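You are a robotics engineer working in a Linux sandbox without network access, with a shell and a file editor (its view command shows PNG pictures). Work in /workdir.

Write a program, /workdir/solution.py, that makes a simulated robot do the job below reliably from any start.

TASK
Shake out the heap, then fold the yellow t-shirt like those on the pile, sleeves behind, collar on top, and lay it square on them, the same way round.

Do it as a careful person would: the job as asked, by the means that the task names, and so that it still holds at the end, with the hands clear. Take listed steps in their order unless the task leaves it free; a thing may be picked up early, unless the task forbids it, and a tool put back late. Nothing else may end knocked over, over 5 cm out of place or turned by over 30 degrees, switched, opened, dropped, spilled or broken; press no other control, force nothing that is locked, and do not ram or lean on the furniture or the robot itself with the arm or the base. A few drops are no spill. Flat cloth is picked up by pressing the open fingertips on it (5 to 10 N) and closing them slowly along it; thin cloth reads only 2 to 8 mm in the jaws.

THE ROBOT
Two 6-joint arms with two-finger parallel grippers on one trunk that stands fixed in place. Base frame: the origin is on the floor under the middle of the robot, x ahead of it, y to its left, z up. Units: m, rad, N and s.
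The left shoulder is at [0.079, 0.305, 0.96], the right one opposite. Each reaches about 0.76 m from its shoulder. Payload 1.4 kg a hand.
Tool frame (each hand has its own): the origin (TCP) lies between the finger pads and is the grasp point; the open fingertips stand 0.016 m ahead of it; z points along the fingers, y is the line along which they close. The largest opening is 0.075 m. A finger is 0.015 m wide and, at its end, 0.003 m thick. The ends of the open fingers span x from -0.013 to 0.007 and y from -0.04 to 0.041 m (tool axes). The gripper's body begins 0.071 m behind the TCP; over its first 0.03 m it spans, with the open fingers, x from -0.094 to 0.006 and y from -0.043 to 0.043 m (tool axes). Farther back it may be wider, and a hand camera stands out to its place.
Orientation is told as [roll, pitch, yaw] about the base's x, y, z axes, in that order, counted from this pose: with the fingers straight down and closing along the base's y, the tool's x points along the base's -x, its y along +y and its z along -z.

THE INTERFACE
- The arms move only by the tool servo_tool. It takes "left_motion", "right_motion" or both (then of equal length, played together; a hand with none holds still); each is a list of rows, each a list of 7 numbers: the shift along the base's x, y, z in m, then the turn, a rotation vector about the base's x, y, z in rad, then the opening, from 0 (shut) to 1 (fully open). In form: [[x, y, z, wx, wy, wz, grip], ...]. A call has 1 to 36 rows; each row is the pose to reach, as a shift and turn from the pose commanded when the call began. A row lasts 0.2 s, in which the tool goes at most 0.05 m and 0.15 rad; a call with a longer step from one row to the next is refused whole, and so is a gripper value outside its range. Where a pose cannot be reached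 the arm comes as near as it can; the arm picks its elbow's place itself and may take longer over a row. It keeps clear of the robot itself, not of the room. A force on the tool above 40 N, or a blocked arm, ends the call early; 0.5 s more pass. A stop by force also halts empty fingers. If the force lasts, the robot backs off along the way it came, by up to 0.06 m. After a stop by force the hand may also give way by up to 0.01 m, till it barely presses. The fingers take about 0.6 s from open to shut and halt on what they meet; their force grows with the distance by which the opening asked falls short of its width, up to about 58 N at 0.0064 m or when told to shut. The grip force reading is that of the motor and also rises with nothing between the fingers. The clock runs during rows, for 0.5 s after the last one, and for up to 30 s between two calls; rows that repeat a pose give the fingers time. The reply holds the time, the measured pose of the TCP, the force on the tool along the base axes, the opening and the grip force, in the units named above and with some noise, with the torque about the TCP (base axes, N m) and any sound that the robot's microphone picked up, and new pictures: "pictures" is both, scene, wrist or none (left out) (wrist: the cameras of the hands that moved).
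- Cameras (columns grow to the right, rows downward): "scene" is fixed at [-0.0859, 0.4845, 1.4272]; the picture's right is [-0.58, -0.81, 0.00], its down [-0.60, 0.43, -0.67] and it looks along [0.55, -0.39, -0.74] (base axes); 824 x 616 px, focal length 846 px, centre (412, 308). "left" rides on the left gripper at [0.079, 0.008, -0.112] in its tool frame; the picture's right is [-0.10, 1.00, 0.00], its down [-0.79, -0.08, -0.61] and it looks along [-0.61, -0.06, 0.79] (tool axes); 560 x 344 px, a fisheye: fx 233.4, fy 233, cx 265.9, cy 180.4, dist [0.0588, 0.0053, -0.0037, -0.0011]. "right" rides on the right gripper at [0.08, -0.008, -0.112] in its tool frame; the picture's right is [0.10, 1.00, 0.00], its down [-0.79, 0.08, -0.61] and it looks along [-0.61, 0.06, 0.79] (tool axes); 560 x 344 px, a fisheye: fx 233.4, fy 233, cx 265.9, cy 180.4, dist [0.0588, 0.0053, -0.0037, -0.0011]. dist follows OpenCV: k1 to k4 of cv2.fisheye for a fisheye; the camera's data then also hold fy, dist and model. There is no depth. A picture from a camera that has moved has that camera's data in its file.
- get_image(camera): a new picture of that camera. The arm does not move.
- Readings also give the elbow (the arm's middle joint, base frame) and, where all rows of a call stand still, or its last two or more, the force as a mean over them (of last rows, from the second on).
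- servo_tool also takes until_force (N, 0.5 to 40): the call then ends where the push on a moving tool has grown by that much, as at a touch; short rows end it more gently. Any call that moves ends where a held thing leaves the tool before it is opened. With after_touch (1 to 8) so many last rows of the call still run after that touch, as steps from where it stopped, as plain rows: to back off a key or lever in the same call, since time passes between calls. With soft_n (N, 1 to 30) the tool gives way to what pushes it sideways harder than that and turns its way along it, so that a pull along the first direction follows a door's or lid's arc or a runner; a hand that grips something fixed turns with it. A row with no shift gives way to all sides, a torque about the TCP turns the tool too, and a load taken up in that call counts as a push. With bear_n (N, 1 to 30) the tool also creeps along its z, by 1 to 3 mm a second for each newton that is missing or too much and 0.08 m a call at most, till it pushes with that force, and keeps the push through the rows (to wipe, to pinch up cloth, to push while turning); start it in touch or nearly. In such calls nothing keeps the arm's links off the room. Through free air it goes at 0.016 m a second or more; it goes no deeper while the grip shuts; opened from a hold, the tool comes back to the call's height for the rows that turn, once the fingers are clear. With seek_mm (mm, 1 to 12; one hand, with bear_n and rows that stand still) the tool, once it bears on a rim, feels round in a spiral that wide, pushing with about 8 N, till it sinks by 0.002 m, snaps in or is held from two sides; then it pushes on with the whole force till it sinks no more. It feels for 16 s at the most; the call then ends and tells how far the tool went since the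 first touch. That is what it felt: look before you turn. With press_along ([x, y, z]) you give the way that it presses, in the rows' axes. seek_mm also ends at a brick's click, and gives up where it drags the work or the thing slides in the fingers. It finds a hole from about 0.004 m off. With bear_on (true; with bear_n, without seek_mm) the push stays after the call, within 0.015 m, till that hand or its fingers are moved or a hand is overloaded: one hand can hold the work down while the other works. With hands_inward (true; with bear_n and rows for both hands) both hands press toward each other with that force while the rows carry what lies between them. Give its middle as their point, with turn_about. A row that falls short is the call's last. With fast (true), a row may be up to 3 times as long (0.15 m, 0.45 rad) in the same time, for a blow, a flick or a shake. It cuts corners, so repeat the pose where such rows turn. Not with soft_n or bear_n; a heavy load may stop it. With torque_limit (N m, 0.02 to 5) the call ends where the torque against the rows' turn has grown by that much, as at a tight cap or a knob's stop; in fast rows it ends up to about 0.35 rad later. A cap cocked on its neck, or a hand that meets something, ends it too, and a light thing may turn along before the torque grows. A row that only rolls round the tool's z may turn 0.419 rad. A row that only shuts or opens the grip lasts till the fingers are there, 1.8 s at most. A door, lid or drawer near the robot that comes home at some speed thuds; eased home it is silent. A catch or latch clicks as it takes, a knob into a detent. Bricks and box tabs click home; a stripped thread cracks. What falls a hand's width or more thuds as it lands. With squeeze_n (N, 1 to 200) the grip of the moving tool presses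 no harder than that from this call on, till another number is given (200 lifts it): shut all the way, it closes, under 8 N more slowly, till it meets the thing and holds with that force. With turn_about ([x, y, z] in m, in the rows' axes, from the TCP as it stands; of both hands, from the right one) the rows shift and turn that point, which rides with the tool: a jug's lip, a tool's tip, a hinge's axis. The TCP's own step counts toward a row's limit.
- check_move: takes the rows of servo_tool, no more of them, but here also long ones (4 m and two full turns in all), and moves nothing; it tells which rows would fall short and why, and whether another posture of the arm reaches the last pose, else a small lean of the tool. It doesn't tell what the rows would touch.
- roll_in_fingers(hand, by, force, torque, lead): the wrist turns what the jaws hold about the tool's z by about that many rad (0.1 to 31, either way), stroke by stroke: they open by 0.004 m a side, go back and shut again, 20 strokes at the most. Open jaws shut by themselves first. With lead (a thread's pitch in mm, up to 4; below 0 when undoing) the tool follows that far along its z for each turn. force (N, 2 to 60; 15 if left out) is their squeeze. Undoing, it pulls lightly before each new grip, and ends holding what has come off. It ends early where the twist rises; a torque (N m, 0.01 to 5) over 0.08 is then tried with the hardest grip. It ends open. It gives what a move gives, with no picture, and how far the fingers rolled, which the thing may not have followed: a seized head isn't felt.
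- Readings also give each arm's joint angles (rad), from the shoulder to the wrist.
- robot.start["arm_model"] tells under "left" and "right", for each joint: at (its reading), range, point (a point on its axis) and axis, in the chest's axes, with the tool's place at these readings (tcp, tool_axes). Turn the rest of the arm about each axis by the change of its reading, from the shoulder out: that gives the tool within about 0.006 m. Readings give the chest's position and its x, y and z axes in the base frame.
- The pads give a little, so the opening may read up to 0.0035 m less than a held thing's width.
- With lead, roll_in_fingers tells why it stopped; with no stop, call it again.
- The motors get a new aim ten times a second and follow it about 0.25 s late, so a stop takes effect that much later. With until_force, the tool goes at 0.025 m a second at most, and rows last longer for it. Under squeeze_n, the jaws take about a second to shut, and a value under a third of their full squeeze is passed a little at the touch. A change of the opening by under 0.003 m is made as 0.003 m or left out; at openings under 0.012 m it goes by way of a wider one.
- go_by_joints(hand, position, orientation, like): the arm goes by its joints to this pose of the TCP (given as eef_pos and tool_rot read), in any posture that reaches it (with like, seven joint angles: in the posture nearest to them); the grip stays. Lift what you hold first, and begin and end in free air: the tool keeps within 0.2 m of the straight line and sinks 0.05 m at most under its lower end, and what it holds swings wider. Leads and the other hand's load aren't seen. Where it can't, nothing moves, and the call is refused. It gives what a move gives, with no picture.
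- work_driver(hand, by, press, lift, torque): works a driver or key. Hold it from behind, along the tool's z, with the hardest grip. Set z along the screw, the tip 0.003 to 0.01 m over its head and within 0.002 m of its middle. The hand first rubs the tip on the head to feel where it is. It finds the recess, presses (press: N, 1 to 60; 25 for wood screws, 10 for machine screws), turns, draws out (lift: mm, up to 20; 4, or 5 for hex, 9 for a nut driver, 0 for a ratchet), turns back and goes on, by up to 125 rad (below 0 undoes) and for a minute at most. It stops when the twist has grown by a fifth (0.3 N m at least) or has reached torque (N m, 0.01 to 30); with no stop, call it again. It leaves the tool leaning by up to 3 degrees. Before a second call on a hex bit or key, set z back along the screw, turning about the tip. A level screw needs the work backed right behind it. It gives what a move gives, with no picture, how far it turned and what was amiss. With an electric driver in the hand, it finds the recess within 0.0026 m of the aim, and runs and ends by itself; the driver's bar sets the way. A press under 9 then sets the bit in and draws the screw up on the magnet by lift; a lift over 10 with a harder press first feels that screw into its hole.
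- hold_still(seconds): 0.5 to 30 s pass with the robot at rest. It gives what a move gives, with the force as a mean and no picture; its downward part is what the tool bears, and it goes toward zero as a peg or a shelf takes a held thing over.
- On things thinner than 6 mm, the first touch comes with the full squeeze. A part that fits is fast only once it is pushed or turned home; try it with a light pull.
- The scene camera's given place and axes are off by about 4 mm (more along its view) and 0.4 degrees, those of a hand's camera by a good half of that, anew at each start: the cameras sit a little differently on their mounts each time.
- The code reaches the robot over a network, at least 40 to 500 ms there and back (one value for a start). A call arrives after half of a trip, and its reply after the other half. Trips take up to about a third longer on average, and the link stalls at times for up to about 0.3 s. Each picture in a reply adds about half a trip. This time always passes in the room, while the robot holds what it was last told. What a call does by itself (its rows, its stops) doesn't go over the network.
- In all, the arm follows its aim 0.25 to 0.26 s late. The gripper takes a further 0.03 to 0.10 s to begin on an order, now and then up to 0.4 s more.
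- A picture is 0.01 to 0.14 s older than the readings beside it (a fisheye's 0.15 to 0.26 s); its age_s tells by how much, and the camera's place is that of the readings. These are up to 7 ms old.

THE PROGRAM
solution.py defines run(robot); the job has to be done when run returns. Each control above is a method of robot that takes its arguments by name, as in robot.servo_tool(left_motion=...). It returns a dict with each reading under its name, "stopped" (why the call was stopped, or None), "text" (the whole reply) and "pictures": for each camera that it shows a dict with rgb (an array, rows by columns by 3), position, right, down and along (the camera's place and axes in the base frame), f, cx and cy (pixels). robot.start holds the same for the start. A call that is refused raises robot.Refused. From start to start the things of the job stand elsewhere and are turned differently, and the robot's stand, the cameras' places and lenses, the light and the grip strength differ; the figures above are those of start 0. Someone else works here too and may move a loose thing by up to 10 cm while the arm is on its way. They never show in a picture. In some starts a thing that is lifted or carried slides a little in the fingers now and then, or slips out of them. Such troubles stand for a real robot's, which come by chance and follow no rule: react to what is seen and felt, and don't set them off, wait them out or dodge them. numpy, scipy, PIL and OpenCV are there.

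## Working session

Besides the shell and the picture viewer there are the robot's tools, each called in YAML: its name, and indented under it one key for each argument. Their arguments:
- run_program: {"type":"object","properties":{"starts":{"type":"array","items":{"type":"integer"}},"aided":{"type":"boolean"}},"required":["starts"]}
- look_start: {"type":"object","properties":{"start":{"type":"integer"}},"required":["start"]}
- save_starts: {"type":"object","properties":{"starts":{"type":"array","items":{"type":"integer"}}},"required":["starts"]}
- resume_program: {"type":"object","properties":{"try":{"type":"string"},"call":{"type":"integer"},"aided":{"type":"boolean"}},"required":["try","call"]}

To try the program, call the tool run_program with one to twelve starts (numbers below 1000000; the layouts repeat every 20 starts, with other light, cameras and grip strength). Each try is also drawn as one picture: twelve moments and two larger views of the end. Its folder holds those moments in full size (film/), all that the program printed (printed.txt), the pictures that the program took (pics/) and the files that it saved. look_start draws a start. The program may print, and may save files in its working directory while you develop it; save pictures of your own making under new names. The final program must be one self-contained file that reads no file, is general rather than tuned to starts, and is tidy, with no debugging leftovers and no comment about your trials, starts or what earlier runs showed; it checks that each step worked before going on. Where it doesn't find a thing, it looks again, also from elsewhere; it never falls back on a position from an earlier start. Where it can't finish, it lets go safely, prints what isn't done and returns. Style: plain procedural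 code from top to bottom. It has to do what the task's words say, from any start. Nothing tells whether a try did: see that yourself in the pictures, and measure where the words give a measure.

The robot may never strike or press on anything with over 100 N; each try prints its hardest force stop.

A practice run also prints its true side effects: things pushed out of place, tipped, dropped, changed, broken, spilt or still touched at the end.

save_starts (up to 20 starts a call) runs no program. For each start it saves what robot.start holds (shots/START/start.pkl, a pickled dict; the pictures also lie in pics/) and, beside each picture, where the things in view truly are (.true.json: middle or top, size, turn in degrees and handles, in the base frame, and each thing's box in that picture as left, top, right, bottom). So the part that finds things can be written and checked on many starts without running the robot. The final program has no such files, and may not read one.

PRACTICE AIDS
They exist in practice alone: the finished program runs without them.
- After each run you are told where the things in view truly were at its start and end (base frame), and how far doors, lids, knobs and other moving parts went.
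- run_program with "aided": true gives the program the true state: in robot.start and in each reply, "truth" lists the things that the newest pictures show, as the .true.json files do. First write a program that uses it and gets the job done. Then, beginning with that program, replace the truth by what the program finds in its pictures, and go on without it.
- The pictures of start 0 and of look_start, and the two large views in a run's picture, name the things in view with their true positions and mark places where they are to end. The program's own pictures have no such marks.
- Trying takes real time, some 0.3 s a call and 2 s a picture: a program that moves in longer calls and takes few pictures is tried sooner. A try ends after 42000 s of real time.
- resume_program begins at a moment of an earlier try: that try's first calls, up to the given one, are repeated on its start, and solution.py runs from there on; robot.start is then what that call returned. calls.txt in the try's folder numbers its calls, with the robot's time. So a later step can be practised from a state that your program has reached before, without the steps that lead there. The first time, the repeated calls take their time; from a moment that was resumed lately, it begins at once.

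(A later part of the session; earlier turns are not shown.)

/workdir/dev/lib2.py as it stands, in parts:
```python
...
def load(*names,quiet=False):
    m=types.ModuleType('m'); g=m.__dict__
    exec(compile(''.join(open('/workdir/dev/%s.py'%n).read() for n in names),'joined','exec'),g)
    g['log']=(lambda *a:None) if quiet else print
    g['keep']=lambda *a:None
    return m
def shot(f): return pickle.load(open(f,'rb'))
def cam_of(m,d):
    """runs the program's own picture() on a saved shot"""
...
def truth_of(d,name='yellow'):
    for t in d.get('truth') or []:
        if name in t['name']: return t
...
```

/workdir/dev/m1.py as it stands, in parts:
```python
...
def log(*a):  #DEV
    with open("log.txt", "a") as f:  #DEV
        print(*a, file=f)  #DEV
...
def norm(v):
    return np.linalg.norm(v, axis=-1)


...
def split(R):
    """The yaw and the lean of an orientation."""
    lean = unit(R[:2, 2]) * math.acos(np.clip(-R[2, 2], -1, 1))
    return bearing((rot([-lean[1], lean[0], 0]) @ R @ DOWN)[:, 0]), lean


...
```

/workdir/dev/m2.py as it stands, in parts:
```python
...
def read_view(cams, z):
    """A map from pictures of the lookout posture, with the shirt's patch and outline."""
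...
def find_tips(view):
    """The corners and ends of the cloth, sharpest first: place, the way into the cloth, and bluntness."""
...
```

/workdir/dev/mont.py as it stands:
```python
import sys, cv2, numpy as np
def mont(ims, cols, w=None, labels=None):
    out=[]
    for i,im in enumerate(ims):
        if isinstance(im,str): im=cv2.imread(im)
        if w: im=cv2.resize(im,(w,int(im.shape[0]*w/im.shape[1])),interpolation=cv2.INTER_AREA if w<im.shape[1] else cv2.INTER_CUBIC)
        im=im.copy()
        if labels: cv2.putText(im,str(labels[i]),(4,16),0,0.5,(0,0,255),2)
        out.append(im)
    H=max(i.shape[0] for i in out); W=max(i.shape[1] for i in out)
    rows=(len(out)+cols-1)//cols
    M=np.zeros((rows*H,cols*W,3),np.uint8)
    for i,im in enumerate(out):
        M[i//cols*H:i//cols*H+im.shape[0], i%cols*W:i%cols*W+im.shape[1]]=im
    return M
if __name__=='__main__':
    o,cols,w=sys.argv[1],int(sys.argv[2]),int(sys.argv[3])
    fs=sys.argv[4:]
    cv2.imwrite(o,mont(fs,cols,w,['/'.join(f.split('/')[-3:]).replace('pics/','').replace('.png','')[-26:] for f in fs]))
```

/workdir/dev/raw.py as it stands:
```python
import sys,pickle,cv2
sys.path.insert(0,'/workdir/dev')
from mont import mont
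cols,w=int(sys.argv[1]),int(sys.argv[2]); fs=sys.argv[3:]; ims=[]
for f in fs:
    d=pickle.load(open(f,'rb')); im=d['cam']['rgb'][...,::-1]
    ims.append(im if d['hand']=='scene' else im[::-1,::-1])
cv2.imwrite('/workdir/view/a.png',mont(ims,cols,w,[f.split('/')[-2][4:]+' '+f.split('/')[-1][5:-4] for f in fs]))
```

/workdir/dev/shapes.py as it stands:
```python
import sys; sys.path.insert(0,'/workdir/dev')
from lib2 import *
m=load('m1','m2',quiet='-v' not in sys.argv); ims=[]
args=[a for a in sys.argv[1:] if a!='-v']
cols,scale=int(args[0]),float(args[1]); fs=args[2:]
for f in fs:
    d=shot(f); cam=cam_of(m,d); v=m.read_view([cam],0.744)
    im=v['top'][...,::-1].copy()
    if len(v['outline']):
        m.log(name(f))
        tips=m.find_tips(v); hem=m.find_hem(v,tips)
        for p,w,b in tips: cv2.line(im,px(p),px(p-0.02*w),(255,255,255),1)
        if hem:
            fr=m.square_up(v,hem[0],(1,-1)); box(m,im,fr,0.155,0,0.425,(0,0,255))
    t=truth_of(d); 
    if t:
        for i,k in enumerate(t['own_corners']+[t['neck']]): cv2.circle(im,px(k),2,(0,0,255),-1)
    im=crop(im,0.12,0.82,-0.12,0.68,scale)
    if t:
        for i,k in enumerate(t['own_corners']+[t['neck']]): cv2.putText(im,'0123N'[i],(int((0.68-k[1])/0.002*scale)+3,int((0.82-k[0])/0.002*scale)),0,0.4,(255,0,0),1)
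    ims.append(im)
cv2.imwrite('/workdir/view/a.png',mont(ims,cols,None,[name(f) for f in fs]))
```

```bash
cd /workdir; python3 - <<'E'
import re,glob,numpy as np
for pat in ('010','016','017','018'):
  for d in sorted(glob.glob('runs/%s_*'%pat)):
    L=open(d+'/log.txt').read().split('\n'); out=[]; t=0; flag=False
    for l in L:
        m=re.match(r'  t=([\d.]+) \(([\d.]+)s',l)
        if m:
            if flag: out.append('%.1f(%d)'%(float(m[1])-t,float(m[2]))); flag=False
            t=float(m[1])
        if l.startswith('eps') or (pat=='010' and l.startswith('SNAP hover')): flag=True
    print(d[5:],' '.join(out))
E
python3 - <<'E'
import re,glob,numpy as np
c={}
for d in sorted(glob.glob('/workdir/runs/019_*')):
    L=open(d+'/log.txt').read().split('\n'); out=[]; ts=[0]
    for l in L:
        m=re.match(r'  t=([\d.]+) \(([\d.]+)s',l)
        if m and float(m[1])!=ts[-1]: ts.append(float(m[1]))
        if 'TEXT' in l: out.append('%.1f'%(ts[-1]-ts[-2]))
    print(d[-7:],' '.join(out))
E
```

```text
010_start0 
010_start10 
010_start11 
010_start12 
010_start13 
010_start14 
010_start16 
010_start17 
016_start0 8.1(307) 10.6(176) 3.3(36)
016_start1 8.0(298)
016_start10 8.0(298) 8.3(141) 3.1(6) 8.0(112) 5.8(38) 8.3(99) 8.4(99) 8.5(126) 8.4(97)
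016_start11 8.5(298) 8.9(163) 8.4(134) 9.0(137) 10.0(110)
016_start2 8.3(191) 8.8(155) 8.8(104) 8.2(108) 2.5(9)
016_start3 7.8(306)
016_start4 7.9(318) 7.9(132)
016_start5 8.1(302) 8.1(138)
016_start6 7.8(324) 8.1(145) 3.1(26) 5.1(25) 7.8(97) 7.9(111) 7.9(95)
016_start7 8.1(325) 8.5(150) 5.7(69) 1.7(3) 1.8(4)
016_start8 8.0(310) 8.4(174)
016_start9 3.0(128)
017_start0 
017_start1 
017_start2 
018_start17 
018_start3 
_start0 6.9 6.9 6.9 6.9 6.9 6.9 6.9 6.9 6.9 6.9 2.7 2.1 6.9 6.9 6.9
_start1 1.0 6.9 2.1 6.8 6.9 6.8 6.9 2.1 6.9
start10 6.9 6.9 6.9 6.8 6.9 6.9 6.8 6.9 6.8 6.8 6.9 6.9 6.9 6.9 6.9 6.8 6.9
start11 3.0 7.0 7.0 7.0 2.3 2.1 2.2 7.0 7.0 2.4 7.0
_start2 7.0 7.0 6.9 7.1 6.9 7.0 7.0 7.0
_start3 6.8 6.8 3.6 6.8 6.8 6.8 6.7 6.7 6.8 2.0 2.1 2.0
_start4 6.8 6.8 6.8 6.8 6.9 2.6 6.9 6.8 6.8
_start5 6.9 6.9 6.9 2.1 2.1 6.9 6.9 6.9 6.9 2.2 2.1 3.1
_start6 6.8 6.8 6.8 6.8 2.4 6.8 6.8 6.8 6.9 6.8 3.0 6.9 6.8
_start7 2.5 6.9 6.9 6.9 6.9 6.9 6.9
_start8 6.8 6.9 6.8 6.8 2.0 2.1 6.9 6.8 6.9 2.2 2.1 6.9 6.9 6.9 6.9 2.8 6.9 6.9 2.0 2.1 6.9 6.9
_start9 2.2 6.8 6.8 6.8 6.7 6.8 6.8 6.8 6.8 6.8 6.7 6.8
```

```bash
cd /workdir; python3 - <<'E'
import sys; sys.path.insert(0,'dev')
from lib2 import *
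m=load('m1','m2',quiet=True)
for d in sorted(glob.glob('runs/019_*'))+sorted(glob.glob('runs/016_*')):
  for f in sorted(glob.glob(d+'/shot_*after_tip*')):
    s=shot(f); v=m.read_view([cam_of(m,s)],0.744); t=truth_of(s)
    if not t: continue
    K=np.array(t['own_corners']+[t['neck']])[:,:2]
    o=v['outline']; a=o[o[:,1].argmin()]; L=m.norm(o-a).max()
    i=m.norm(K-a).argmin(); dist=m.norm(K-a)
    tips=m.find_tips(v)
    print(d[5:],f.split('_')[3],'held','0123N'[i],'%.3f'%dist[i],'L %.3f'%L,'d',np.round(dist,2),' tips',' '.join('%s%s%.2f/%.2f'%('0123N'[m.norm(K-p).argmin()],'' if m.norm(K-p).min()<0.04 else '?',m.norm(p-a),b) for p,w,b in tips))
E
```

```text
019_start0 035 held N 0.058 L 0.459 d [0.45 0.38 0.19 0.26 0.06]  tips 00.46/0.24 N?0.01/0.25 20.21/0.35 3?0.35/0.41 1?0.32/0.42
019_start0 096 held 3 0.011 L 0.466 d [0.33 0.39 0.46 0.01 0.26]  tips 30.00/0.21 20.47/0.33 1?0.39/0.35 00.34/0.36 20.45/0.37
019_start1 047 held 3 0.070 L 0.450 d [0.28 0.4  0.45 0.07 0.25]  tips 20.45/0.25 3?0.00/0.30 1?0.36/0.36 0?0.34/0.37 1?0.39/0.38 00.29/0.38 3?0.10/0.39
019_start1 138 held 2 0.019 L 0.481 d [0.5  0.36 0.02 0.47 0.27]  tips 20.00/0.30 00.48/0.31 0?0.45/0.34 10.37/0.35 2?0.10/0.35 30.48/0.38 N?0.23/0.39 3?0.45/0.40
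019_start10 033 held 3 0.035 L 0.433 d [0.19 0.44 0.43 0.04 0.22]  tips 30.01/0.26 10.43/0.32 20.43/0.35 2?0.36/0.35 30.04/0.39
019_start10 092 held 0 0.009 L 0.488 d [0.01 0.29 0.45 0.27 0.43]  tips 00.00/0.21 1?0.35/0.22 10.31/0.31 2?0.49/0.32 N0.47/0.36 3?0.36/0.37
019_start11 034 held N 0.077 L 0.468 d [0.45 0.4  0.2  0.32 0.08]  tips N?0.00/0.25 00.47/0.31 2?0.20/0.33 1?0.44/0.33 10.41/0.34 N?0.12/0.37
019_start11 163 held 3 0.057 L 0.426 d [0.3  0.41 0.42 0.06 0.27]  tips 10.42/0.30 20.42/0.32 3?0.01/0.34 30.05/0.36 N?0.33/0.36 N0.25/0.39
019_start11 196 held 1 0.013 L 0.474 d [0.3  0.01 0.36 0.41 0.45]  tips 10.00/0.25 N0.45/0.28 00.30/0.32 N?0.47/0.33 3?0.44/0.40
019_start2 035 held 3 0.041 L 0.436 d [0.29 0.42 0.43 0.04 0.24]  tips 3?0.00/0.24 00.28/0.32 20.44/0.33 10.40/0.35
019_start2 099 held 1 0.009 L 0.453 d [0.28 0.01 0.35 0.36 0.43]  tips 00.28/0.28 10.00/0.29 N?0.42/0.30 2?0.45/0.32 N?0.45/0.36
019_start2 199 held 1 0.003 L 0.502 d [0.25 0.   0.31 0.51 0.36]  tips 30.50/0.27 N?0.37/0.29 0?0.30/0.30 10.00/0.34 3?0.41/0.37
019_start3 033 held N 0.050 L 0.452 d [0.41 0.41 0.12 0.25 0.05]  tips N?0.01/0.28 1?0.45/0.33 N?0.10/0.35 10.41/0.38 0?0.44/0.38 30.27/0.40
019_start3 123 held N 0.049 L 0.456 d [0.4  0.4  0.2  0.2  0.05]  tips 0?0.41/0.30 0?0.45/0.30 N?0.00/0.31 N?0.10/0.31 20.21/0.33 1?0.43/0.36 3?0.15/0.38
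019_start4 033 held N 0.044 L 0.439 d [0.41 0.39 0.15 0.23 0.04]  tips N?0.00/0.25 00.44/0.33 10.40/0.36
019_start4 181 held N 0.103 L 0.282 d [0.27 0.24 0.19 0.18 0.1 ]  tips 00.28/0.32 20.20/0.33 N?0.05/0.33 N?0.00/0.33 0?0.25/0.34 0?0.27/0.39 10.23/0.41
019_start4 211 held 0 0.029 L 0.494 d [0.03 0.16 0.46 0.27 0.42]  tips N?0.49/0.27 N?0.38/0.27 20.47/0.30 3?0.32/0.31 00.00/0.31 2?0.49/0.35
019_start5 037 held N 0.044 L 0.469 d [0.44 0.41 0.14 0.24 0.04]  tips N?0.12/0.24 00.47/0.26 N?0.00/0.30 3?0.15/0.34 1?0.42/0.39
019_start5 135 held 3 0.097 L 0.438 d [0.16 0.42 0.39 0.1  0.26]  tips 3?0.01/0.29 2?0.34/0.33 10.43/0.33 30.08/0.35 1?0.35/0.41
019_start6 033 held N 0.065 L 0.463 d [0.46 0.35 0.19 0.28 0.06]  tips N?0.00/0.20 00.46/0.24 20.20/0.34 1?0.39/0.37
019_start6 215 held 1 0.011 L 0.492 d [0.27 0.01 0.35 0.5  0.42]  tips 10.00/0.24 30.49/0.32 3?0.42/0.35 N0.42/0.36 N?0.45/0.38 3?0.49/0.41
019_start7 033 held 3 0.057 L 0.417 d [0.2  0.41 0.42 0.06 0.19]  tips 20.42/0.28 3?0.02/0.31 10.40/0.31 30.08/0.41
019_start7 064 held 2 0.020 L 0.482 d [0.51 0.35 0.02 0.42 0.23]  tips 20.00/0.29 00.48/0.36 N?0.18/0.37 N?0.27/0.37 0?0.45/0.39 0?0.47/0.39 3?0.36/0.41 3?0.46/0.41
019_start8 034 held N 0.071 L 0.438 d [0.43 0.41 0.14 0.3  0.07]  tips N?0.00/0.26 00.43/0.31 30.31/0.34 10.41/0.36
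019_start8 161 held 3 0.065 L 0.455 d [0.29 0.4  0.45 0.06 0.26]  tips 20.46/0.31 3?0.03/0.31 10.41/0.31 30.05/0.31 20.43/0.37 0?0.35/0.39 1?0.38/0.40
019_start9 030 held 3 0.051 L 0.439 d [0.2  0.42 0.43 0.05 0.22]  tips 3?0.00/0.29 3?0.04/0.33 10.43/0.34 2?0.38/0.36 20.44/0.37 3?0.11/0.41
019_start9 108 held 0 0.009 L 0.480 d [0.01 0.3  0.48 0.24 0.44]  tips 00.00/0.25 N?0.48/0.26 2?0.43/0.29 N?0.35/0.36 N0.42/0.41
019_start9 179 held N 0.067 L 0.473 d [0.46 0.42 0.21 0.23 0.07]  tips N?0.00/0.26 00.47/0.28
016_start0 034 held N 0.062 L 0.451 d [0.42 0.37 0.19 0.27 0.06]  tips N?0.00/0.22 0?0.45/0.28 20.21/0.33 0?0.40/0.40 N0.08/0.41
016_start0 088 held 0 0.008 L 0.504 d [0.01 0.27 0.45 0.31 0.36]  tips 2?0.50/0.28 00.00/0.30 30.34/0.32 1?0.32/0.32 N?0.38/0.32 20.47/0.34 2?0.40/0.37 30.30/0.37
016_start1 033 held N 0.063 L 0.464 d [0.44 0.42 0.18 0.23 0.06]  tips N?0.00/0.24 00.46/0.30 2?0.14/0.30 1?0.42/0.31 N?0.10/0.34
016_start10 033 held N 0.056 L 0.453 d [0.45 0.43 0.16 0.24 0.06]  tips N?0.01/0.28 00.45/0.32 1?0.38/0.34 10.42/0.39 2?0.21/0.40 3?0.17/0.42
016_start10 110 held 3 0.008 L 0.477 d [0.34 0.42 0.48 0.01 0.25]  tips 30.00/0.23 0?0.34/0.31 20.48/0.36 0?0.38/0.39 10.45/0.40
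016_start11 034 held 3 0.063 L 0.444 d [0.25 0.42 0.45 0.06 0.25]  tips 3?0.01/0.26 20.44/0.30 1?0.42/0.33 00.24/0.38
016_start11 097 held 2 0.031 L 0.456 d [0.38 0.25 0.03 0.42 0.23]  tips 20.01/0.27 20.05/0.37 3?0.45/0.37 3?0.40/0.40 2?0.11/0.40
016_start2 162 held N 0.091 L 0.454 d [0.44 0.36 0.2  0.3  0.09]  tips 00.45/0.29 20.21/0.32 N?0.00/0.33 0?0.44/0.38
016_start2 254 held 1 0.026 L 0.465 d [0.25 0.03 0.35 0.46 0.39]  tips 10.00/0.23 30.46/0.26 N0.42/0.30 2?0.38/0.32
016_start3 032 held N 0.048 L 0.467 d [0.48 0.43 0.2  0.31 0.05]  tips N?0.00/0.15 1?0.44/0.32 2?0.24/0.33 0?0.42/0.34 10.47/0.35 30.32/0.41
016_start4 031 held N 0.028 L 0.428 d [0.41 0.4  0.19 0.22 0.03]  tips N?0.10/0.29 N?0.14/0.29 N0.00/0.31 0?0.43/0.32 2?0.20/0.35 10.41/0.39
016_start5 035 held N 0.051 L 0.464 d [0.42 0.42 0.14 0.23 0.05]  tips N?0.12/0.27 3?0.15/0.28 N?0.01/0.30 0?0.46/0.31 1?0.43/0.32
016_start6 032 held N 0.069 L 0.450 d [0.44 0.36 0.2  0.28 0.07]  tips N?0.00/0.23 00.45/0.27 20.21/0.37 0?0.43/0.39 1?0.34/0.40 1?0.37/0.40
016_start6 101 held 1 0.043 L 0.444 d [0.25 0.04 0.34 0.44 0.43]  tips 1?0.00/0.24 30.44/0.30 N0.43/0.32 2?0.31/0.41 3?0.36/0.41
016_start6 169 held 2 0.010 L 0.490 d [0.48 0.35 0.01 0.49 0.27]  tips 20.00/0.30 30.49/0.31 3?0.45/0.32 N?0.23/0.37 2?0.09/0.39 N?0.32/0.40 1?0.41/0.40
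016_start6 201 held 3 0.005 L 0.496 d [0.23 0.5  0.49 0.01 0.27]  tips 10.50/0.27 30.00/0.29 20.49/0.32 2?0.44/0.36 3?0.09/0.38 N?0.20/0.41
016_start7 034 held N 0.010 L 0.447 d [0.43 0.41 0.17 0.21 0.01]  tips 1?0.45/0.29 N0.01/0.30 2?0.15/0.32 2?0.19/0.32 00.43/0.33 30.22/0.39
016_start8 033 held N 0.059 L 0.446 d [0.44 0.42 0.13 0.25 0.06]  tips N?0.01/0.32 N?0.10/0.33 10.42/0.35 00.45/0.37 0?0.43/0.37 2?0.12/0.40
016_start9 028 held 3 0.055 L 0.445 d [0.19 0.43 0.42 0.06 0.22]  tips 3?0.00/0.28 30.06/0.33 2?0.39/0.37 20.45/0.38 10.43/0.38
```

```bash
cd /workdir; python3 dev/shapes.py 4 1.15 runs/019_start7/shot_025* runs/019_start2/shot_015* runs/019_start2/shot_027* runs/019_start5/shot_024* runs/019_start0/shot_008* runs/019_start3/shot_008* runs/019_start10/shot_025* runs/019_start10/shot_011*
```

```text
(no output)
```

View /workdir/view/a.png

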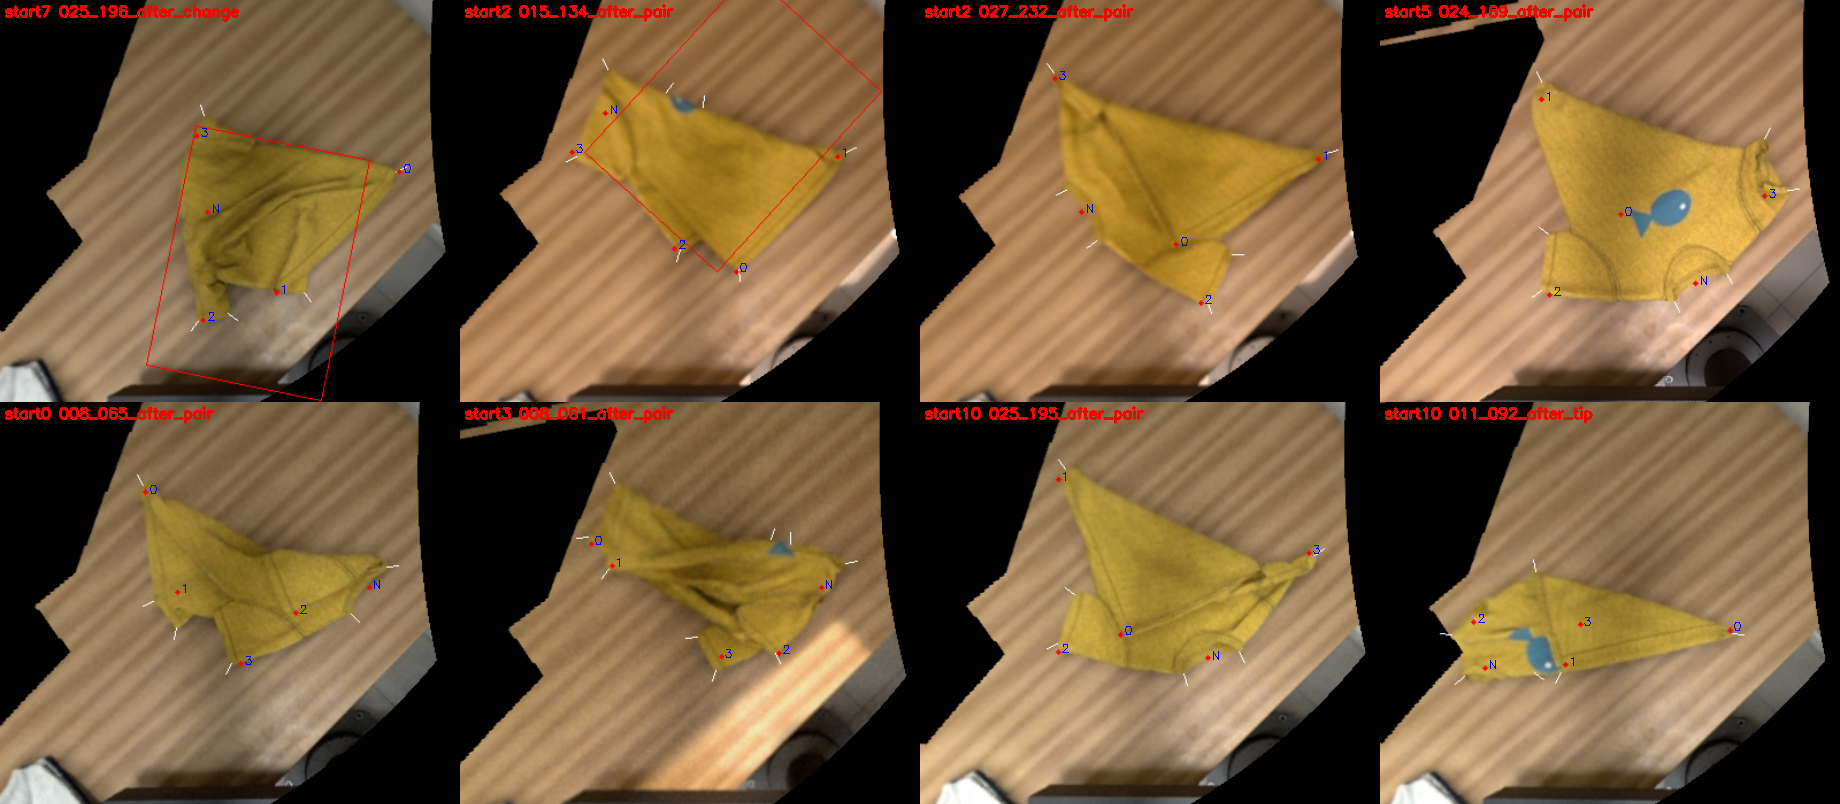

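```bash
cd /workdir; python3 dev/raw.py 4 420 $(for s in 3 5 8 11 9 6; do ls runs/019_start$s/shot_*empty* | sed -n '1p;3p'; done); grep -h -A6 'MOVE tip' runs/019_start1/log.txt | head -9 | cut -c1-260;  for s in 1 3 4; do grep -B4 TROUBLE runs/019_start$s/log.txt | cut -c1-300 | grep -v SNAP | head -12; echo; done
```

```text
MOVE tip
PINCH left (array([0.39, 0.25]), array([-0.747,  0.665])) (0.8434238524213051, array([-0.03 ,  0.027]))
  t=7.4 (7s) left to [0.387 0.249 0.816] y0.8 [-0.  0.] err [-0.    -0.002  0.   ] [0.002 0.006 0.012] F [-0.4, -0.2, 1.9] open 0.0402   
shift left [-0.028  0.004] agree 0.98
  t=9.0 (3s) left to [0.359 0.253 0.816] y0.8 [-0.  0.] err [ 0.     0.002 -0.002] [0.    0.    0.003] F [4.8, -1.6, -1.3] open 0.0402   
shift again left [-0.028  0.004] agree 0.99
eps [-0.009  0.028  0.017]
--
MOVE tip
eps [-0.009  0.028  0.017]
  t=10.7 (14s) left to [0.359 0.252 0.764] y0.8 [-0.  0.] err [0.    0.    0.003] [ 0.001 -0.005 -0.003] F [-0.9, -0.1, 2.4] open 0.0402   
  t=11.7 (26s) left to [0.344 0.266 0.752] y0.8 [-0.  0.] err [ 0.016 -0.013  0.006] [-0.001  0.001 -0.   ] F [3.4, 0.1, 1.3] open 0.0402 stopped in row 3 (left hand): the force on the tool passed its limit at 40 N (the readings are from after the stop); the commanded pose is now the measured one  
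   TEXT  ['stopped', 'text', 't', "left joints allow a turn about the tool's z of", 'stops so far', 'stopped in row 3 (left hand)', 'truth', 'pictures']
TROUBLE a move was stopped: stopped in row 3 (left hand): the force on the tool passed its limit at 40 N (the readings are from after the stop); the commanded pose is now the measured one
--
  t=96.3 (74s) left to [0.648 0.389 0.768] y0.6 [0.4 0.4] err [0.019 0.004 0.022] [ 0.016 -0.058 -0.005] F [-5.1, -1.4, 15.0] open 0.0031   
  t=96.3 (74s) right to [0.552 0.031 0.768] y-0.0 [0.2 0.4] err [-0.001 -0.005  0.002] [ 0.018  0.016 -0.008] F [-9.3, -4.6, 6.5] open 0.0016   
  t=97.7 (35s) left to [0.661 0.372 0.909] y0.6 [0.6 0.4] err [ 0.02   0.037 -0.082] [0.096 0.072 0.067] F [-8.4, 0.8, 3.5] open 0.0351 stopped in row 4 (left hand): the force on the tool passed its limit at 40 N (the readings are from after the stop); the commanded pose is now the measured one  
  t=97.7 (35s) right to [0.556 0.003 0.889] y-0.0 [0.3 0.5] err [-0.005  0.032 -0.116] [0.027 0.073 0.025] F [-11.5, -5.8, -0.1] open 0.0347 stopped in row 4 (left hand): the force on the tool passed its limit at 40 N (the readings are from after the stop); the commanded pose is now the measured one
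TROUBLE a move was stopped: stopped in row 4 (left hand): the force on the tool passed its limit at 40 N (the readings are from after the stop); the commanded pose is now the measured one

  t=83.4 (202s) right to [0.371 0.25  0.754] y1.3 [0.3 0.7] err [0.009 0.018 0.011] [ 0.056 -0.036  0.002] F [-5.5, -9.1, 10.9] open 0.0018   
   TEXT  ['stopped', 'text', 't', "right joints allow a turn about the tool's z of", 'truth', 'pictures']
  t=85.8 (53s) left to [0.302 0.458 1.21 ] y0.5 [0.6 0.5] err [ 0.248 -0.043 -0.236] [-0.131  0.061 -0.525] F [0.4, -0.6, 0.3] open 0.0 stopped in row 7 (left hand): the held thing left the tool; the commanded pose is now the measured one  
  t=85.8 (53s) right to [0.218 0.142 1.21 ] y2.1 [0.2 0.9] err [ 0.104  0.081 -0.237] [-0.061  0.304 -0.371] F [1.8, 2.8, 2.0] open 0.0017 stopped in row 7 (left hand): the held thing left the tool; the commanded pose is now the measured one  
TROUBLE a move was stopped: stopped in row 7 (left hand): the held thing left the tool; the commanded pose is now the measured one
--
   TEXT  ['stopped', 'text', 't', "left joints allow a turn about the tool's z of", 'truth', 'pictures']
EMPTY ['left']
  t=259.1 (15s) left to [0.694 0.406 0.801] y-0.0 [0.8 0. ] err [ 0.005 -0.003 -0.006] [-0.01  -0.012 -0.004] F [-1.7, -0.6, -1.4] open 0.04   
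TROUBLE the fingers got no hold on the shirt

  t=227.3 (195s) right to [0.429 0.112 0.752] y2.8 [0. 0.] err [ 0.003 -0.003  0.008] [-0.018 -0.024  0.003] F [-3.9, -5.9, 8.3] open 0.0028   
   TEXT  ['stopped', 'text', 't', "left joints allow a turn about the tool's z of", "right joints allow a turn about the tool's z of", 'truth', 'pictures']
  t=229.5 (61s) left to [0.315 0.507 1.21 ] y0.2 [0.5 0.6] err [ 0.049  0.016 -0.251] [-0.436  0.217  0.195] F [0.5, 0.3, 0.6] open 0.0003 stopped in row 6 (left hand): the held thing left the tool; the commanded pose is now the measured one  
  t=229.5 (61s) right to [0.205 0.093 1.21 ] y2.5 [0.2 0.7] err [ 0.161  0.011 -0.254] [-0.419 -0.027  0.189] F [-3.1, -3.1, -2.3] open 0.0028 stopped in row 6 (left hand): the held thing left the tool; the commanded pose is now the measured one  
TROUBLE a move was stopped: stopped in row 6 (left hand): the held thing left the tool; the commanded pose is now the measured one
```

View /workdir/view/a.png

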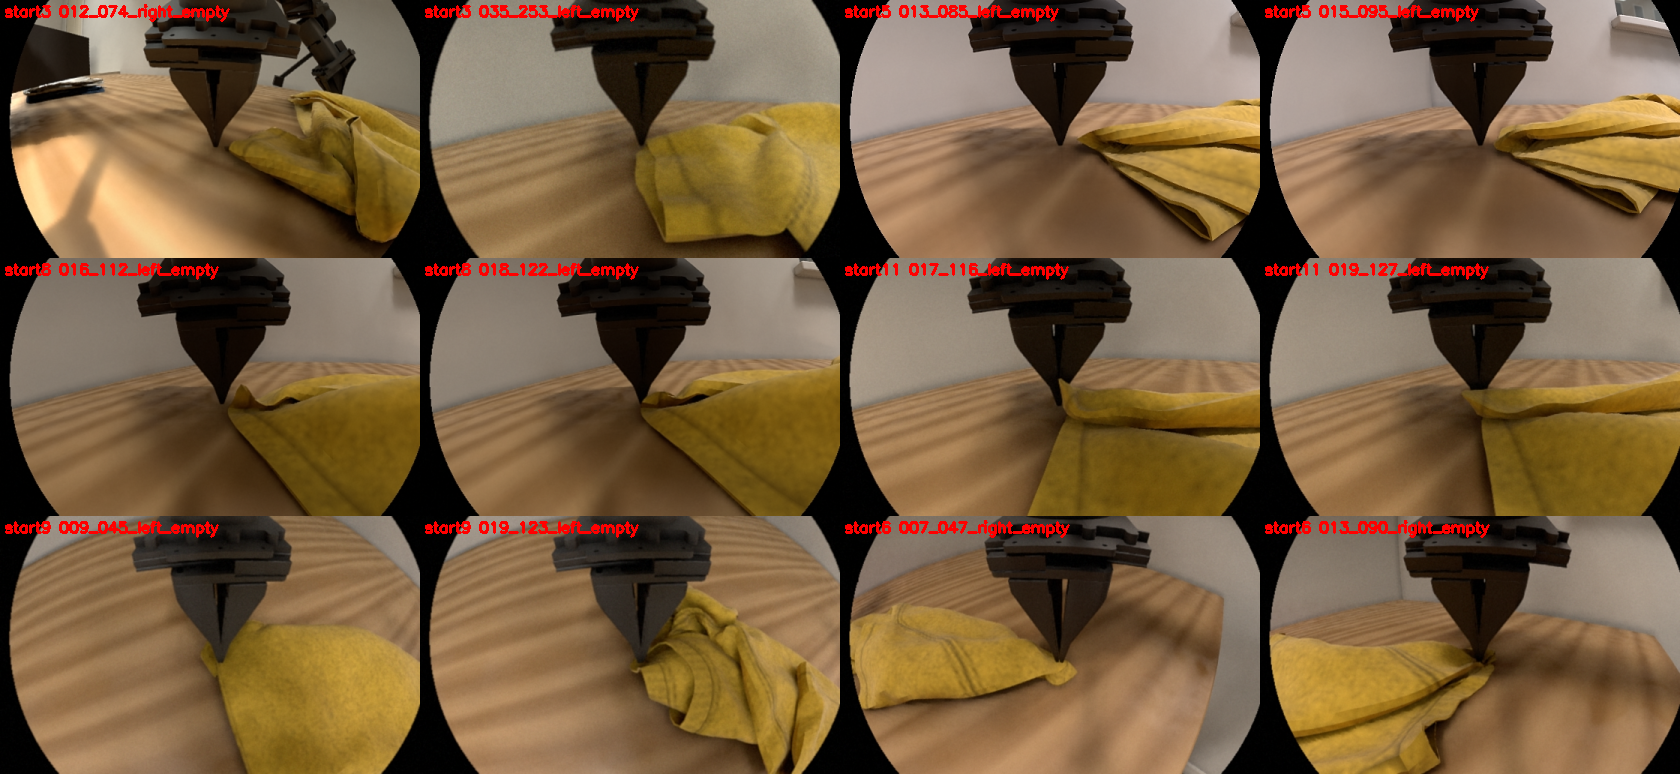

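```bash
cd /workdir; python3 - <<'E'
import re,glob,numpy as np
for d in sorted(glob.glob('runs/019_*')):
    L=open(d+'/log.txt').read().split('\n')
    last=None;cur=[];o={'left':[],'right':[]}; seq=[]
    for i,l in enumerate(L):
        m=re.match(r'  t=([\d.]+) \((\d+)s\) (\w+) to .* open (\S+)',l)
        if m:
            if m[1]!=last: cur=[]; last=m[1]
            cur.append(m)
        if 'TEXT' in l:
            for m in cur:
                nxt=[float(x[1]) for x in (re.match(r'  t=[\d.]+ \(\d+s\) %s to .* open (\S+)'%m[3],k) for k in L[i+1:i+12]) if x][:3]
                o[m[3]].append('%.1f>%.1f'%(float(m[4])*1000,min(nxt)*1000 if nxt else -1))
    print(d[9:],'L',' '.join(o['left'])); print('       R',' '.join(o['right']))
E
grep -n -B8 -A6 'EMPTY' runs/019_start9/log.txt | cut -c1-220 | head -40
```

```text
start0 L 2.6>2.3 2.0>2.0 2.3>2.0 2.6>2.3 2.6>2.6 2.0>2.0 2.0>2.0 0.0>1.7 1.7>1.7 3.2>2.9 3.2>3.2 1.4>1.4 1.7>1.7 2.0>2.0 2.9>2.6
       R 2.6>2.3 2.6>2.3 2.0>1.7 2.9>2.9
start1 L 40.2>8.2 3.1>3.1 2.7>2.7 3.1>3.1 2.7>2.7 2.7>2.3 2.7>2.7 2.3>2.0 2.7>2.7
       R 2.3>2.3 2.0>1.6 2.3>2.0 2.0>2.0 2.3>2.0 2.7>2.7
start10 L 2.7>2.7 2.3>2.3 2.3>1.9 0.0>3.0 3.0>2.7 2.3>2.3 2.3>2.3 2.7>2.7 2.3>1.9 3.0>3.0 3.0>2.3 2.7>2.3 3.4>3.4 2.3>2.3 2.7>2.7 6.8>6.1 5.3>3.0
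       R 3.4>3.4 2.3>2.3 2.7>2.7 2.3>2.3 2.3>2.3 3.4>3.4 4.2>3.8 6.8>6.5
start11 L 1.7>1.3 2.0>2.0 2.6>2.6 0.0>0.0 0.0>0.0 0.0>7.9 2.3>2.3 2.6>2.6 2.0>2.0 2.3>2.3 2.6>2.6
       R 2.3>2.0 2.6>2.0 2.6>-1.0 2.6>2.6 2.3>2.0 3.3>3.0
start2 L 3.2>2.9 2.7>2.5 3.2>2.9 2.3>2.3 2.5>2.3 2.1>1.9 2.5>2.5 2.9>2.9
       R 3.8>3.8 3.2>2.7 2.3>2.1 2.7>2.7 2.5>2.3
start3 L 2.9>2.3 1.6>1.6 1.3>0.0 3.0>2.7 2.5>2.2 1.8>1.7 2.3>2.2 2.8>2.7 0.0>0.0 0.0>0.0 0.0>35.0
       R 2.7>2.6 0.0>1.8 1.8>1.7 3.2>3.0 2.4>2.4 2.5>2.4 2.7>2.3
start4 L 2.7>2.7 2.5>2.2 2.1>2.0 2.1>2.0 2.7>2.5 4.1>3.9 2.4>2.2 1.8>0.3 2.7>2.7
       R 2.2>2.0 2.0>1.8 2.9>2.5 2.5>2.1 2.8>2.8
start5 L 3.1>2.9 2.3>2.0 0.0>0.0 0.0>0.0 0.0>8.0 2.9>2.8 2.0>1.7 2.5>2.4 2.6>2.6 0.0>0.0 0.0>0.0 0.0>35.0
       R 2.4>2.0 2.2>-1.0 2.9>2.8 2.7>2.7 2.8>2.6
start6 L 2.3>2.2 2.2>2.1 2.5>-1.0 2.3>2.3 1.6>1.6 2.9>2.9 1.9>1.6 2.7>2.6
       R 0.6>3.2 3.2>2.7 0.8>0.0 0.0>4.7 4.7>3.5 0.0>2.2 2.2>2.1 1.9>1.8 2.1>1.9 0.1>2.5 2.5>2.3
start7 L 3.0>2.4 2.4>2.4 2.4>2.4 2.7>2.7 2.7>2.1 2.7>2.4 3.3>3.3
       R 2.7>2.7 2.7>2.7 2.7>2.4 3.0>3.0 2.4>2.4
start8 L 2.7>2.3 1.9>1.9 3.0>2.7 0.0>0.0 0.0>0.0 0.0>8.0 3.0>3.0 2.7>2.7 3.0>3.0 0.0>0.0 0.0>1.9 1.9>1.9 2.7>2.7 2.7>2.3 3.4>3.4 3.0>3.0 2.3>1.9 1.9>1.9 0.0>0.0 0.0>3.4 3.4>3.4 4.2>3.8
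       R 2.7>2.3 2.7>2.3 2.7>-1.0 3.4>3.0 2.7>2.3 1.9>1.9
start9 L 2.1>2.1 0.0>0.0 0.0>4.2 4.2>4.2 2.4>2.4 0.0>0.0 0.0>0.0 0.0>8.1 3.0>2.4 2.4>2.4 2.7>2.7 2.4>2.4
       R 2.4>-1.0 2.7>-1.0 2.7>2.4 3.3>2.7 2.1>2.1
36-shift left [-0.018 -0.002] agree 0.93
37-shift right [-0.004  0.008] agree 0.95
38-eps [-0.014  0.069 -0.002]
39-  t=38.6 (14s) left to [0.465 0.53  0.765] y0.3 [-0.  -0.1] err [ 0.    -0.002  0.002] [-0.004 -0.009  0.002] F [1.8, 0.0, 1.2] open 0.0399   
40-  t=38.6 (14s) right to [0.416 0.09  0.765] y0.2 [0.2 0.1] err [0.001 0.001 0.003] [0.007 0.003 0.004] F [-2.1, -2.9, 1.6] open 0.0399   
41-  t=45.4 (227s) left to [0.471 0.51  0.753] y0.3 [-0.  -0.1] err [-0.003 -0.     0.006] [-0.013  0.013 -0.007] F [-8.4, -3.6, 7.6] open 0.0   
42-  t=45.4 (227s) right to [0.416 0.111 0.753] y0.2 [0.2 0.1] err [ 0.001 -0.001  0.009] [-0.007 -0.008 -0.006] F [-3.9, -6.9, 8.5] open 0.0024   
43-   TEXT  ['stopped', 'text', 't', "left joints allow a turn about the tool's z of", "right joints allow a turn about the tool's z of", 'truth', 'pictures']
44:EMPTY ['left']
45-SNAP 9 empty left [[0.441, 0.277, 0.741], [0.508, 0.497, 0.745], [0.476, 0.507, 0.74], [0.42, 0.133, 0.741]] [0.428, 0.302, 0.745] 0.34 0.777
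46-  t=46.6 (41s) left to [0.469 0.51  0.799] y0.3 [-0.  -0.1] err [-0.     0.    -0.008] [ 0.001  0.003 -0.006] F [11.2, 5.2, -1.2] open 0.0399   
47-  t=47.8 (29s) left to [0.468 0.522 0.765] y0.3 [-0.  -0.1] err [-0.002 -0.     0.003] [-0.007  0.007  0.003] F [-10.2, -6.5, 1.2] open 0.0399   
48-  t=54.6 (244s) left to [0.474 0.503 0.753] y0.3 [-0.  -0.1] err [-0.003  0.001  0.006] [ 0.002  0.005 -0.005] F [0.6, 1.5, 9.9] open 0.0   
49-   TEXT  ['stopped', 'text', 't', "left joints allow a turn about the tool's z of", 'truth', 'pictures']
50:EMPTY ['left']
51-SNAP 10 empty left [[0.441, 0.277, 0.741], [0.511, 0.495, 0.746], [0.479, 0.503, 0.74], [0.42, 0.133, 0.741]] [0.428, 0.302, 0.745] 0.34 0.777
52-  t=55.9 (41s) left to [0.471 0.504 0.799] y0.3 [-0.  -0.1] err [ 0.001  0.    -0.009] [ 0.006 -0.005 -0.   ] F [-6.7, -2.4, -0.7] open 0.0399   
53-  t=57.0 (34s) left to [0.47  0.515 0.765] y0.3 [-0.  -0.1] err [-0.    -0.     0.003] [0.004 0.003 0.002] F [-10.6, -6.0, 1.6] open 0.0399   
54-  t=63.8 (234s) left to [0.476 0.495 0.753] y0.3 [-0.  -0.1] err [-0.002  0.     0.006] [-0.008  0.004 -0.007] F [3.4, 3.6, 12.4] open 0.0042   
55-   TEXT  ['stopped', 'text', 't', "left joints allow a turn about the tool's z of", 'truth', 'pictures']
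56-  t=66.6 (79s) left to [0.31  0.489 1.21 ] y0.2 [0.5 0.6] err [ 0.    -0.003 -0.011] [-0.02  -0.003 -0.008] F [3.8, 1.2, 4.6] open 0.0042   
--
99-shift left [-0.012 -0.014] agree 0.90
100-shift right [0.002 0.006] agree 0.97
101-eps [-0.018  0.076 -0.019]
102-  t=116.4 (20s) left to [0.416 0.568 0.765] y0.4 [-0.  -0.1] err [-0.002  0.     0.   ] [0.002 0.003 0.   ] F [8.9, 6.5, -2.5] open 0.0399   
103-  t=116.4 (20s) right to [0.42  0.089 0.765] y0.1 [0.2 0.1] err [ 0.001 -0.     0.002] [ 0.001  0.001 -0.001] F [0.1, 0.2, 3.6] open 0.0399   
104-  t=123.2 (191s) left to [0.423 0.549 0.753] y0.4 [-0.  -0.1] err [-0.002 -0.001  0.006] [-0.009  0.008 -0.004] F [-5.1, -0.7, 8.3] open 0.0   
105-  t=123.2 (191s) right to [0.421 0.109 0.753] y0.1 [0.2 0.1] err [ 0.001 -0.001  0.008] [-0.006 -0.016 -0.001] F [3.5, 2.9, 8.2] open 0.0027   
106-   TEXT  ['stopped', 'text', 't', "left joints allow a turn about the tool's z of", "right joints allow a turn about the tool's z of", 'truth', 'pictures']
107:EMPTY ['left']
108-SNAP 19 empty left [[0.424, 0.105, 0.747], [0.459, 0.377, 0.764], [0.547, 0.547, 0.746], [0.392, 0.316, 0.741]] [0.393, 0.515, 0.747] 0.34 0.788
109-  t=124.4 (33s) left to [0.421 0.548 0.799] y0.4 [-0.  -0.1] err [-0.    -0.    -0.008] [ 0.001 -0.002 -0.   ] F [9.2, 5.9, -2.9] open 0.0399   
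110-  t=125.7 (36s) left to [0.419 0.561 0.765] y0.4 [-0.  -0.1] err [ 0.    -0.002  0.002] [-0.008  0.005  0.002] F [-8.5, -6.3, 2.4] open 0.0399   
111-  t=132.5 (230s) left to [0.426 0.541 0.753] y0.4 [-0.  -0.1] err [-0.     0.001  0.005] [-0.003 -0.006 -0.006] F [2.2, 2.7, 9.0] open 0.0   
112-   TEXT  ['stopped', 'text', 't', "left joints allow a turn about the tool's z of", 'truth', 'pictures']
113:EMPTY ['left']
114-SNAP 20 empty left [[0.424, 0.105, 0.747], [0.46, 0.376, 0.764], [0.542, 0.552, 0.746], [0.392, 0.316, 0.741]] [0.398, 0.512, 0.747] 0.34 0.788
115-  t=133.8 (42s) left to [0.426 0.542 0.798] y0.4 [-0.  -0.1] err [ 0.     0.001 -0.009] [-0.  0. -0.] F [9.2, 6.0, -2.0] open 0.0399   
116-  t=135.0 (37s) left to [0.422 0.553 0.765] y0.4 [-0.  -0.1] err [-0.    -0.002  0.003] [-0.003 -0.007 -0.003] F [-7.4, -6.0, 1.8] open 0.0399   
```

```bash
cd /workdir; grep -n -B22 -A8 't=96.3 (74s) left' runs/019_start1/log.txt | cut -c1-250; cat runs/019_start1/printed.txt | head; sed -n 1,16p runs/019_start1/log.txt | cut -c1-200
```

```text
67-   hem? [0.436 0.4  ] [0.666 0.428] score 0.24 body 0.85 straight 0.11 beside 0.00 width 0.232
68-STATE pair hem None print 0.0
69-   peak 0.21969205205006426 (array([0.436, 0.4  ]), array([ 0.938, -0.346])) (array([0.57, 0.  ]), array([-0.575,  0.818]))
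70-   room 0.28159258509651003
71-MOVE pair
72-PINCH left (array([0.436, 0.4  ]), array([ 0.938, -0.346])) (1.215741070387554, array([ 0.003, -0.108]))
73-PINCH right (array([0.57, 0.  ]), array([-0.575,  0.818])) (0.602416436038418, array([0.388, 0.318]))
74-  t=76.8 (8s) left to [0.436 0.396 0.817] y1.2 [ 0.  -0.1] err [0.    0.    0.002] [0.009 0.007 0.005] F [2.8, 1.4, 0.7] open 0.0402   
75-  t=76.8 (8s) right to [ 0.567 -0.001  0.817] y0.6 [0.4 0.3] err [-0.001 -0.002  0.002] [ 0.004  0.007 -0.008] F [-9.3, -6.1, 1.9] open 0.0398   
76-shift left [-0.002  0.002] agree 0.99
77-shift right [0.008 0.02 ] agree 0.95
78-eps [-0.029  0.045  0.021]
79-  t=78.8 (16s) left to [0.434 0.399 0.765] y1.2 [ 0.  -0.1] err [-0.001  0.     0.001] [ 0.001 -0.     0.003] F [0.0, -1.1, 2.6] open 0.0402   
80-  t=78.8 (16s) right to [0.571 0.016 0.764] y0.6 [0.4 0.3] err [0.    0.001 0.001] [-0.001 -0.001  0.008] F [-12.0, -8.0, 2.5] open 0.0398   
81-  t=85.6 (227s) left to [0.453 0.391 0.753] y1.2 [ 0.  -0.1] err [-0.004 -0.004  0.004] [-0.027  0.01  -0.01 ] F [-4.6, 0.4, 7.9] open 0.0031   
82-  t=85.6 (227s) right to [0.564 0.037 0.754] y0.6 [0.4 0.3] err [0.012 0.004 0.009] [ 0.018 -0.055 -0.006] F [-7.4, -6.0, 9.5] open 0.002   
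83-   TEXT  ['stopped', 'text', 't', "left joints allow a turn about the tool's z of", "right joints allow a turn about the tool's z of", 'stops so far', 'truth', 'pictures']
84-  t=89.2 (71s) left to [0.308 0.479 1.21 ] y0.6 [0.6 0.5] err [-0.001 -0.001 -0.006] [-0.006  0.004 -0.003] F [-2.3, -2.7, -6.7] open 0.0031   
85-  t=89.2 (71s) right to [0.212 0.121 1.21 ] y-0.0 [0.3 0.7] err [ 0.003  0.001 -0.006] [-0.004 -0.004 -0.001] F [-2.5, -5.7, -7.0] open 0.0016   
86-  t=92.6 (61s) left to [0.308 0.479 1.21 ] y0.6 [0.6 0.5] err [-0.004 -0.    -0.001] [ 0.    -0.     0.003] F [-1.9, -2.0, -5.9] open 0.0031   
87-  t=92.6 (61s) right to [0.212 0.121 1.21 ] y-0.0 [0.3 0.7] err [-0.     0.01   0.007] [ 0.014 -0.007  0.001] F [-0.1, 1.2, -0.8] open 0.0016   
88-SNAP 14 hang scene [[0.294, 0.311, 0.969], [0.339, 0.479, 1.203], [0.319, 0.443, 0.892], [0.237, 0.146, 1.136]] [0.253, 0.204, 0.944] 0.2 1.216
89:  t=96.3 (74s) left to [0.648 0.389 0.768] y0.6 [0.4 0.4] err [0.019 0.004 0.022] [ 0.016 -0.058 -0.005] F [-5.1, -1.4, 15.0] open 0.0031   
90-  t=96.3 (74s) right to [0.552 0.031 0.768] y-0.0 [0.2 0.4] err [-0.001 -0.005  0.002] [ 0.018  0.016 -0.008] F [-9.3, -4.6, 6.5] open 0.0016   
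91-  t=97.7 (35s) left to [0.661 0.372 0.909] y0.6 [0.6 0.4] err [ 0.02   0.037 -0.082] [0.096 0.072 0.067] F [-8.4, 0.8, 3.5] open 0.0351 stopped in row 4 (left hand): the force on the tool passed its limit at 40 N (the readings are from after the s
92-  t=97.7 (35s) right to [0.556 0.003 0.889] y-0.0 [0.3 0.5] err [-0.005  0.032 -0.116] [0.027 0.073 0.025] F [-11.5, -5.8, -0.1] open 0.0347 stopped in row 4 (left hand): the force on the tool passed its limit at 40 N (the readings are from after 
93-TROUBLE a move was stopped: stopped in row 4 (left hand): the force on the tool passed its limit at 40 N (the readings are from after the stop); the commanded pose is now the measured one
94-  t=99.4 (32s) left to [0.656 0.386 0.946] y0.6 [0.6 0.5] err [ 0.004  0.019 -0.152] [-0.025  0.185  0.009] F [6.2, 0.7, -2.7] open 0.0351 stopped in row 4 (left hand): the force on the tool passed its limit at 40 N (the readings are from after th
95-  t=99.4 (32s) right to [0.541 0.013 0.892] y-0.0 [0.2 0.6] err [ 0.011  0.022 -0.117] [-0.081  0.001 -0.009] F [-5.0, -2.4, 0.1] open 0.0347 stopped in row 4 (left hand): the force on the tool passed its limit at 40 N (the readings are from after
96-  t=101.9 (26s) left to [0.64  0.384 0.914] y0.6 [0.5 0.5] err [0.004 0.001 0.009] [ 0.001 -0.017  0.007] F [4.7, 0.2, 1.6] open 0.0351   
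97-  t=101.9 (26s) right to [0.542 0.013 0.894] y-0.0 [0.2 0.6] err [ 0.003 -0.001  0.002] [-0.004 -0.006 -0.003] F [-12.6, -5.5, -0.7] open 0.0347   
While shaking out: a move was stopped: stopped in row 3 (left hand): the force on the too
While shaking out: a move was stopped: stopped in row 4 (left hand): the force on the too
While letting go: a move was stopped: stopped in row 4 (left hand): the force on the tool passed its limit at 40 N (the readings are from after the stop); the commanded pose is now the measured one
SystemError('time cap')
  t=3.8 (8s) left to [0.407 0.204 1.251] y1.7 [ 0.8 -0.2] err [-0.    -0.     0.001] [ 0.003 -0.006 -0.005] F [-3.3, 0.9, -6.4] open 0.0082   
  t=3.8 (8s) right to [ 0.38 -0.23  0.98] y0.3 [0. 0.] err [-0.001 -0.002 -0.001] [-0.004  0.004 -0.005] F [4.3, 0.5, 1.1] open 0.0082   
SNAP 1 after_None left [[0.301, 0.428, 0.742], [0.244, 0.367, 0.742], [0.228, 0.327, 0.741], [0.363, 0.45, 0.741]] [0.335, 0.27, 0.749] 0.2 0.813
STATE None hem None print 0.0
MOVE tip
PINCH left (array([0.39, 0.25]), array([-0.747,  0.665])) (0.8434238524213051, array([-0.03 ,  0.027]))
  t=7.4 (7s) left to [0.387 0.249 0.816] y0.8 [-0.  0.] err [-0.    -0.002  0.   ] [0.002 0.006 0.012] F [-0.4, -0.2, 1.9] open 0.0402   
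shift left [-0.028  0.004] agree 0.98
  t=9.0 (3s) left to [0.359 0.253 0.816] y0.8 [-0.  0.] err [ 0.     0.002 -0.002] [0.    0.    0.003] F [4.8, -1.6, -1.3] open 0.0402   
shift again left [-0.028  0.004] agree 0.99
eps [-0.009  0.028  0.017]
  t=10.7 (14s) left to [0.359 0.252 0.764] y0.8 [-0.  0.] err [0.    0.    0.003] [ 0.001 -0.005 -0.003] F [-0.9, -0.1, 2.4] open 0.0402   
  t=11.7 (26s) left to [0.344 0.266 0.752] y0.8 [-0.  0.] err [ 0.016 -0.013  0.006] [-0.001  0.001 -0.   ] F [3.4, 0.1, 1.3] open 0.0402 stopped in row 3 (left hand): the force on the tool passed its
   TEXT  ['stopped', 'text', 't', "left joints allow a turn about the tool's z of", 'stops so far', 'stopped in row 3 (left hand)', 'truth', 'pictures']
TROUBLE a move was stopped: stopped in row 3 (left hand): the force on the tool passed its limit at 40 N (the readings are from after the stop); the commanded pose is now the measured one
  t=13.8 (40s) left to [0.36  0.252 0.864] y0.8 [-0.  0.] err [-0.     0.    -0.001] [ 0.001  0.002 -0.001] F [-0.5, 0.0, -3.2] open 0.0351   
```

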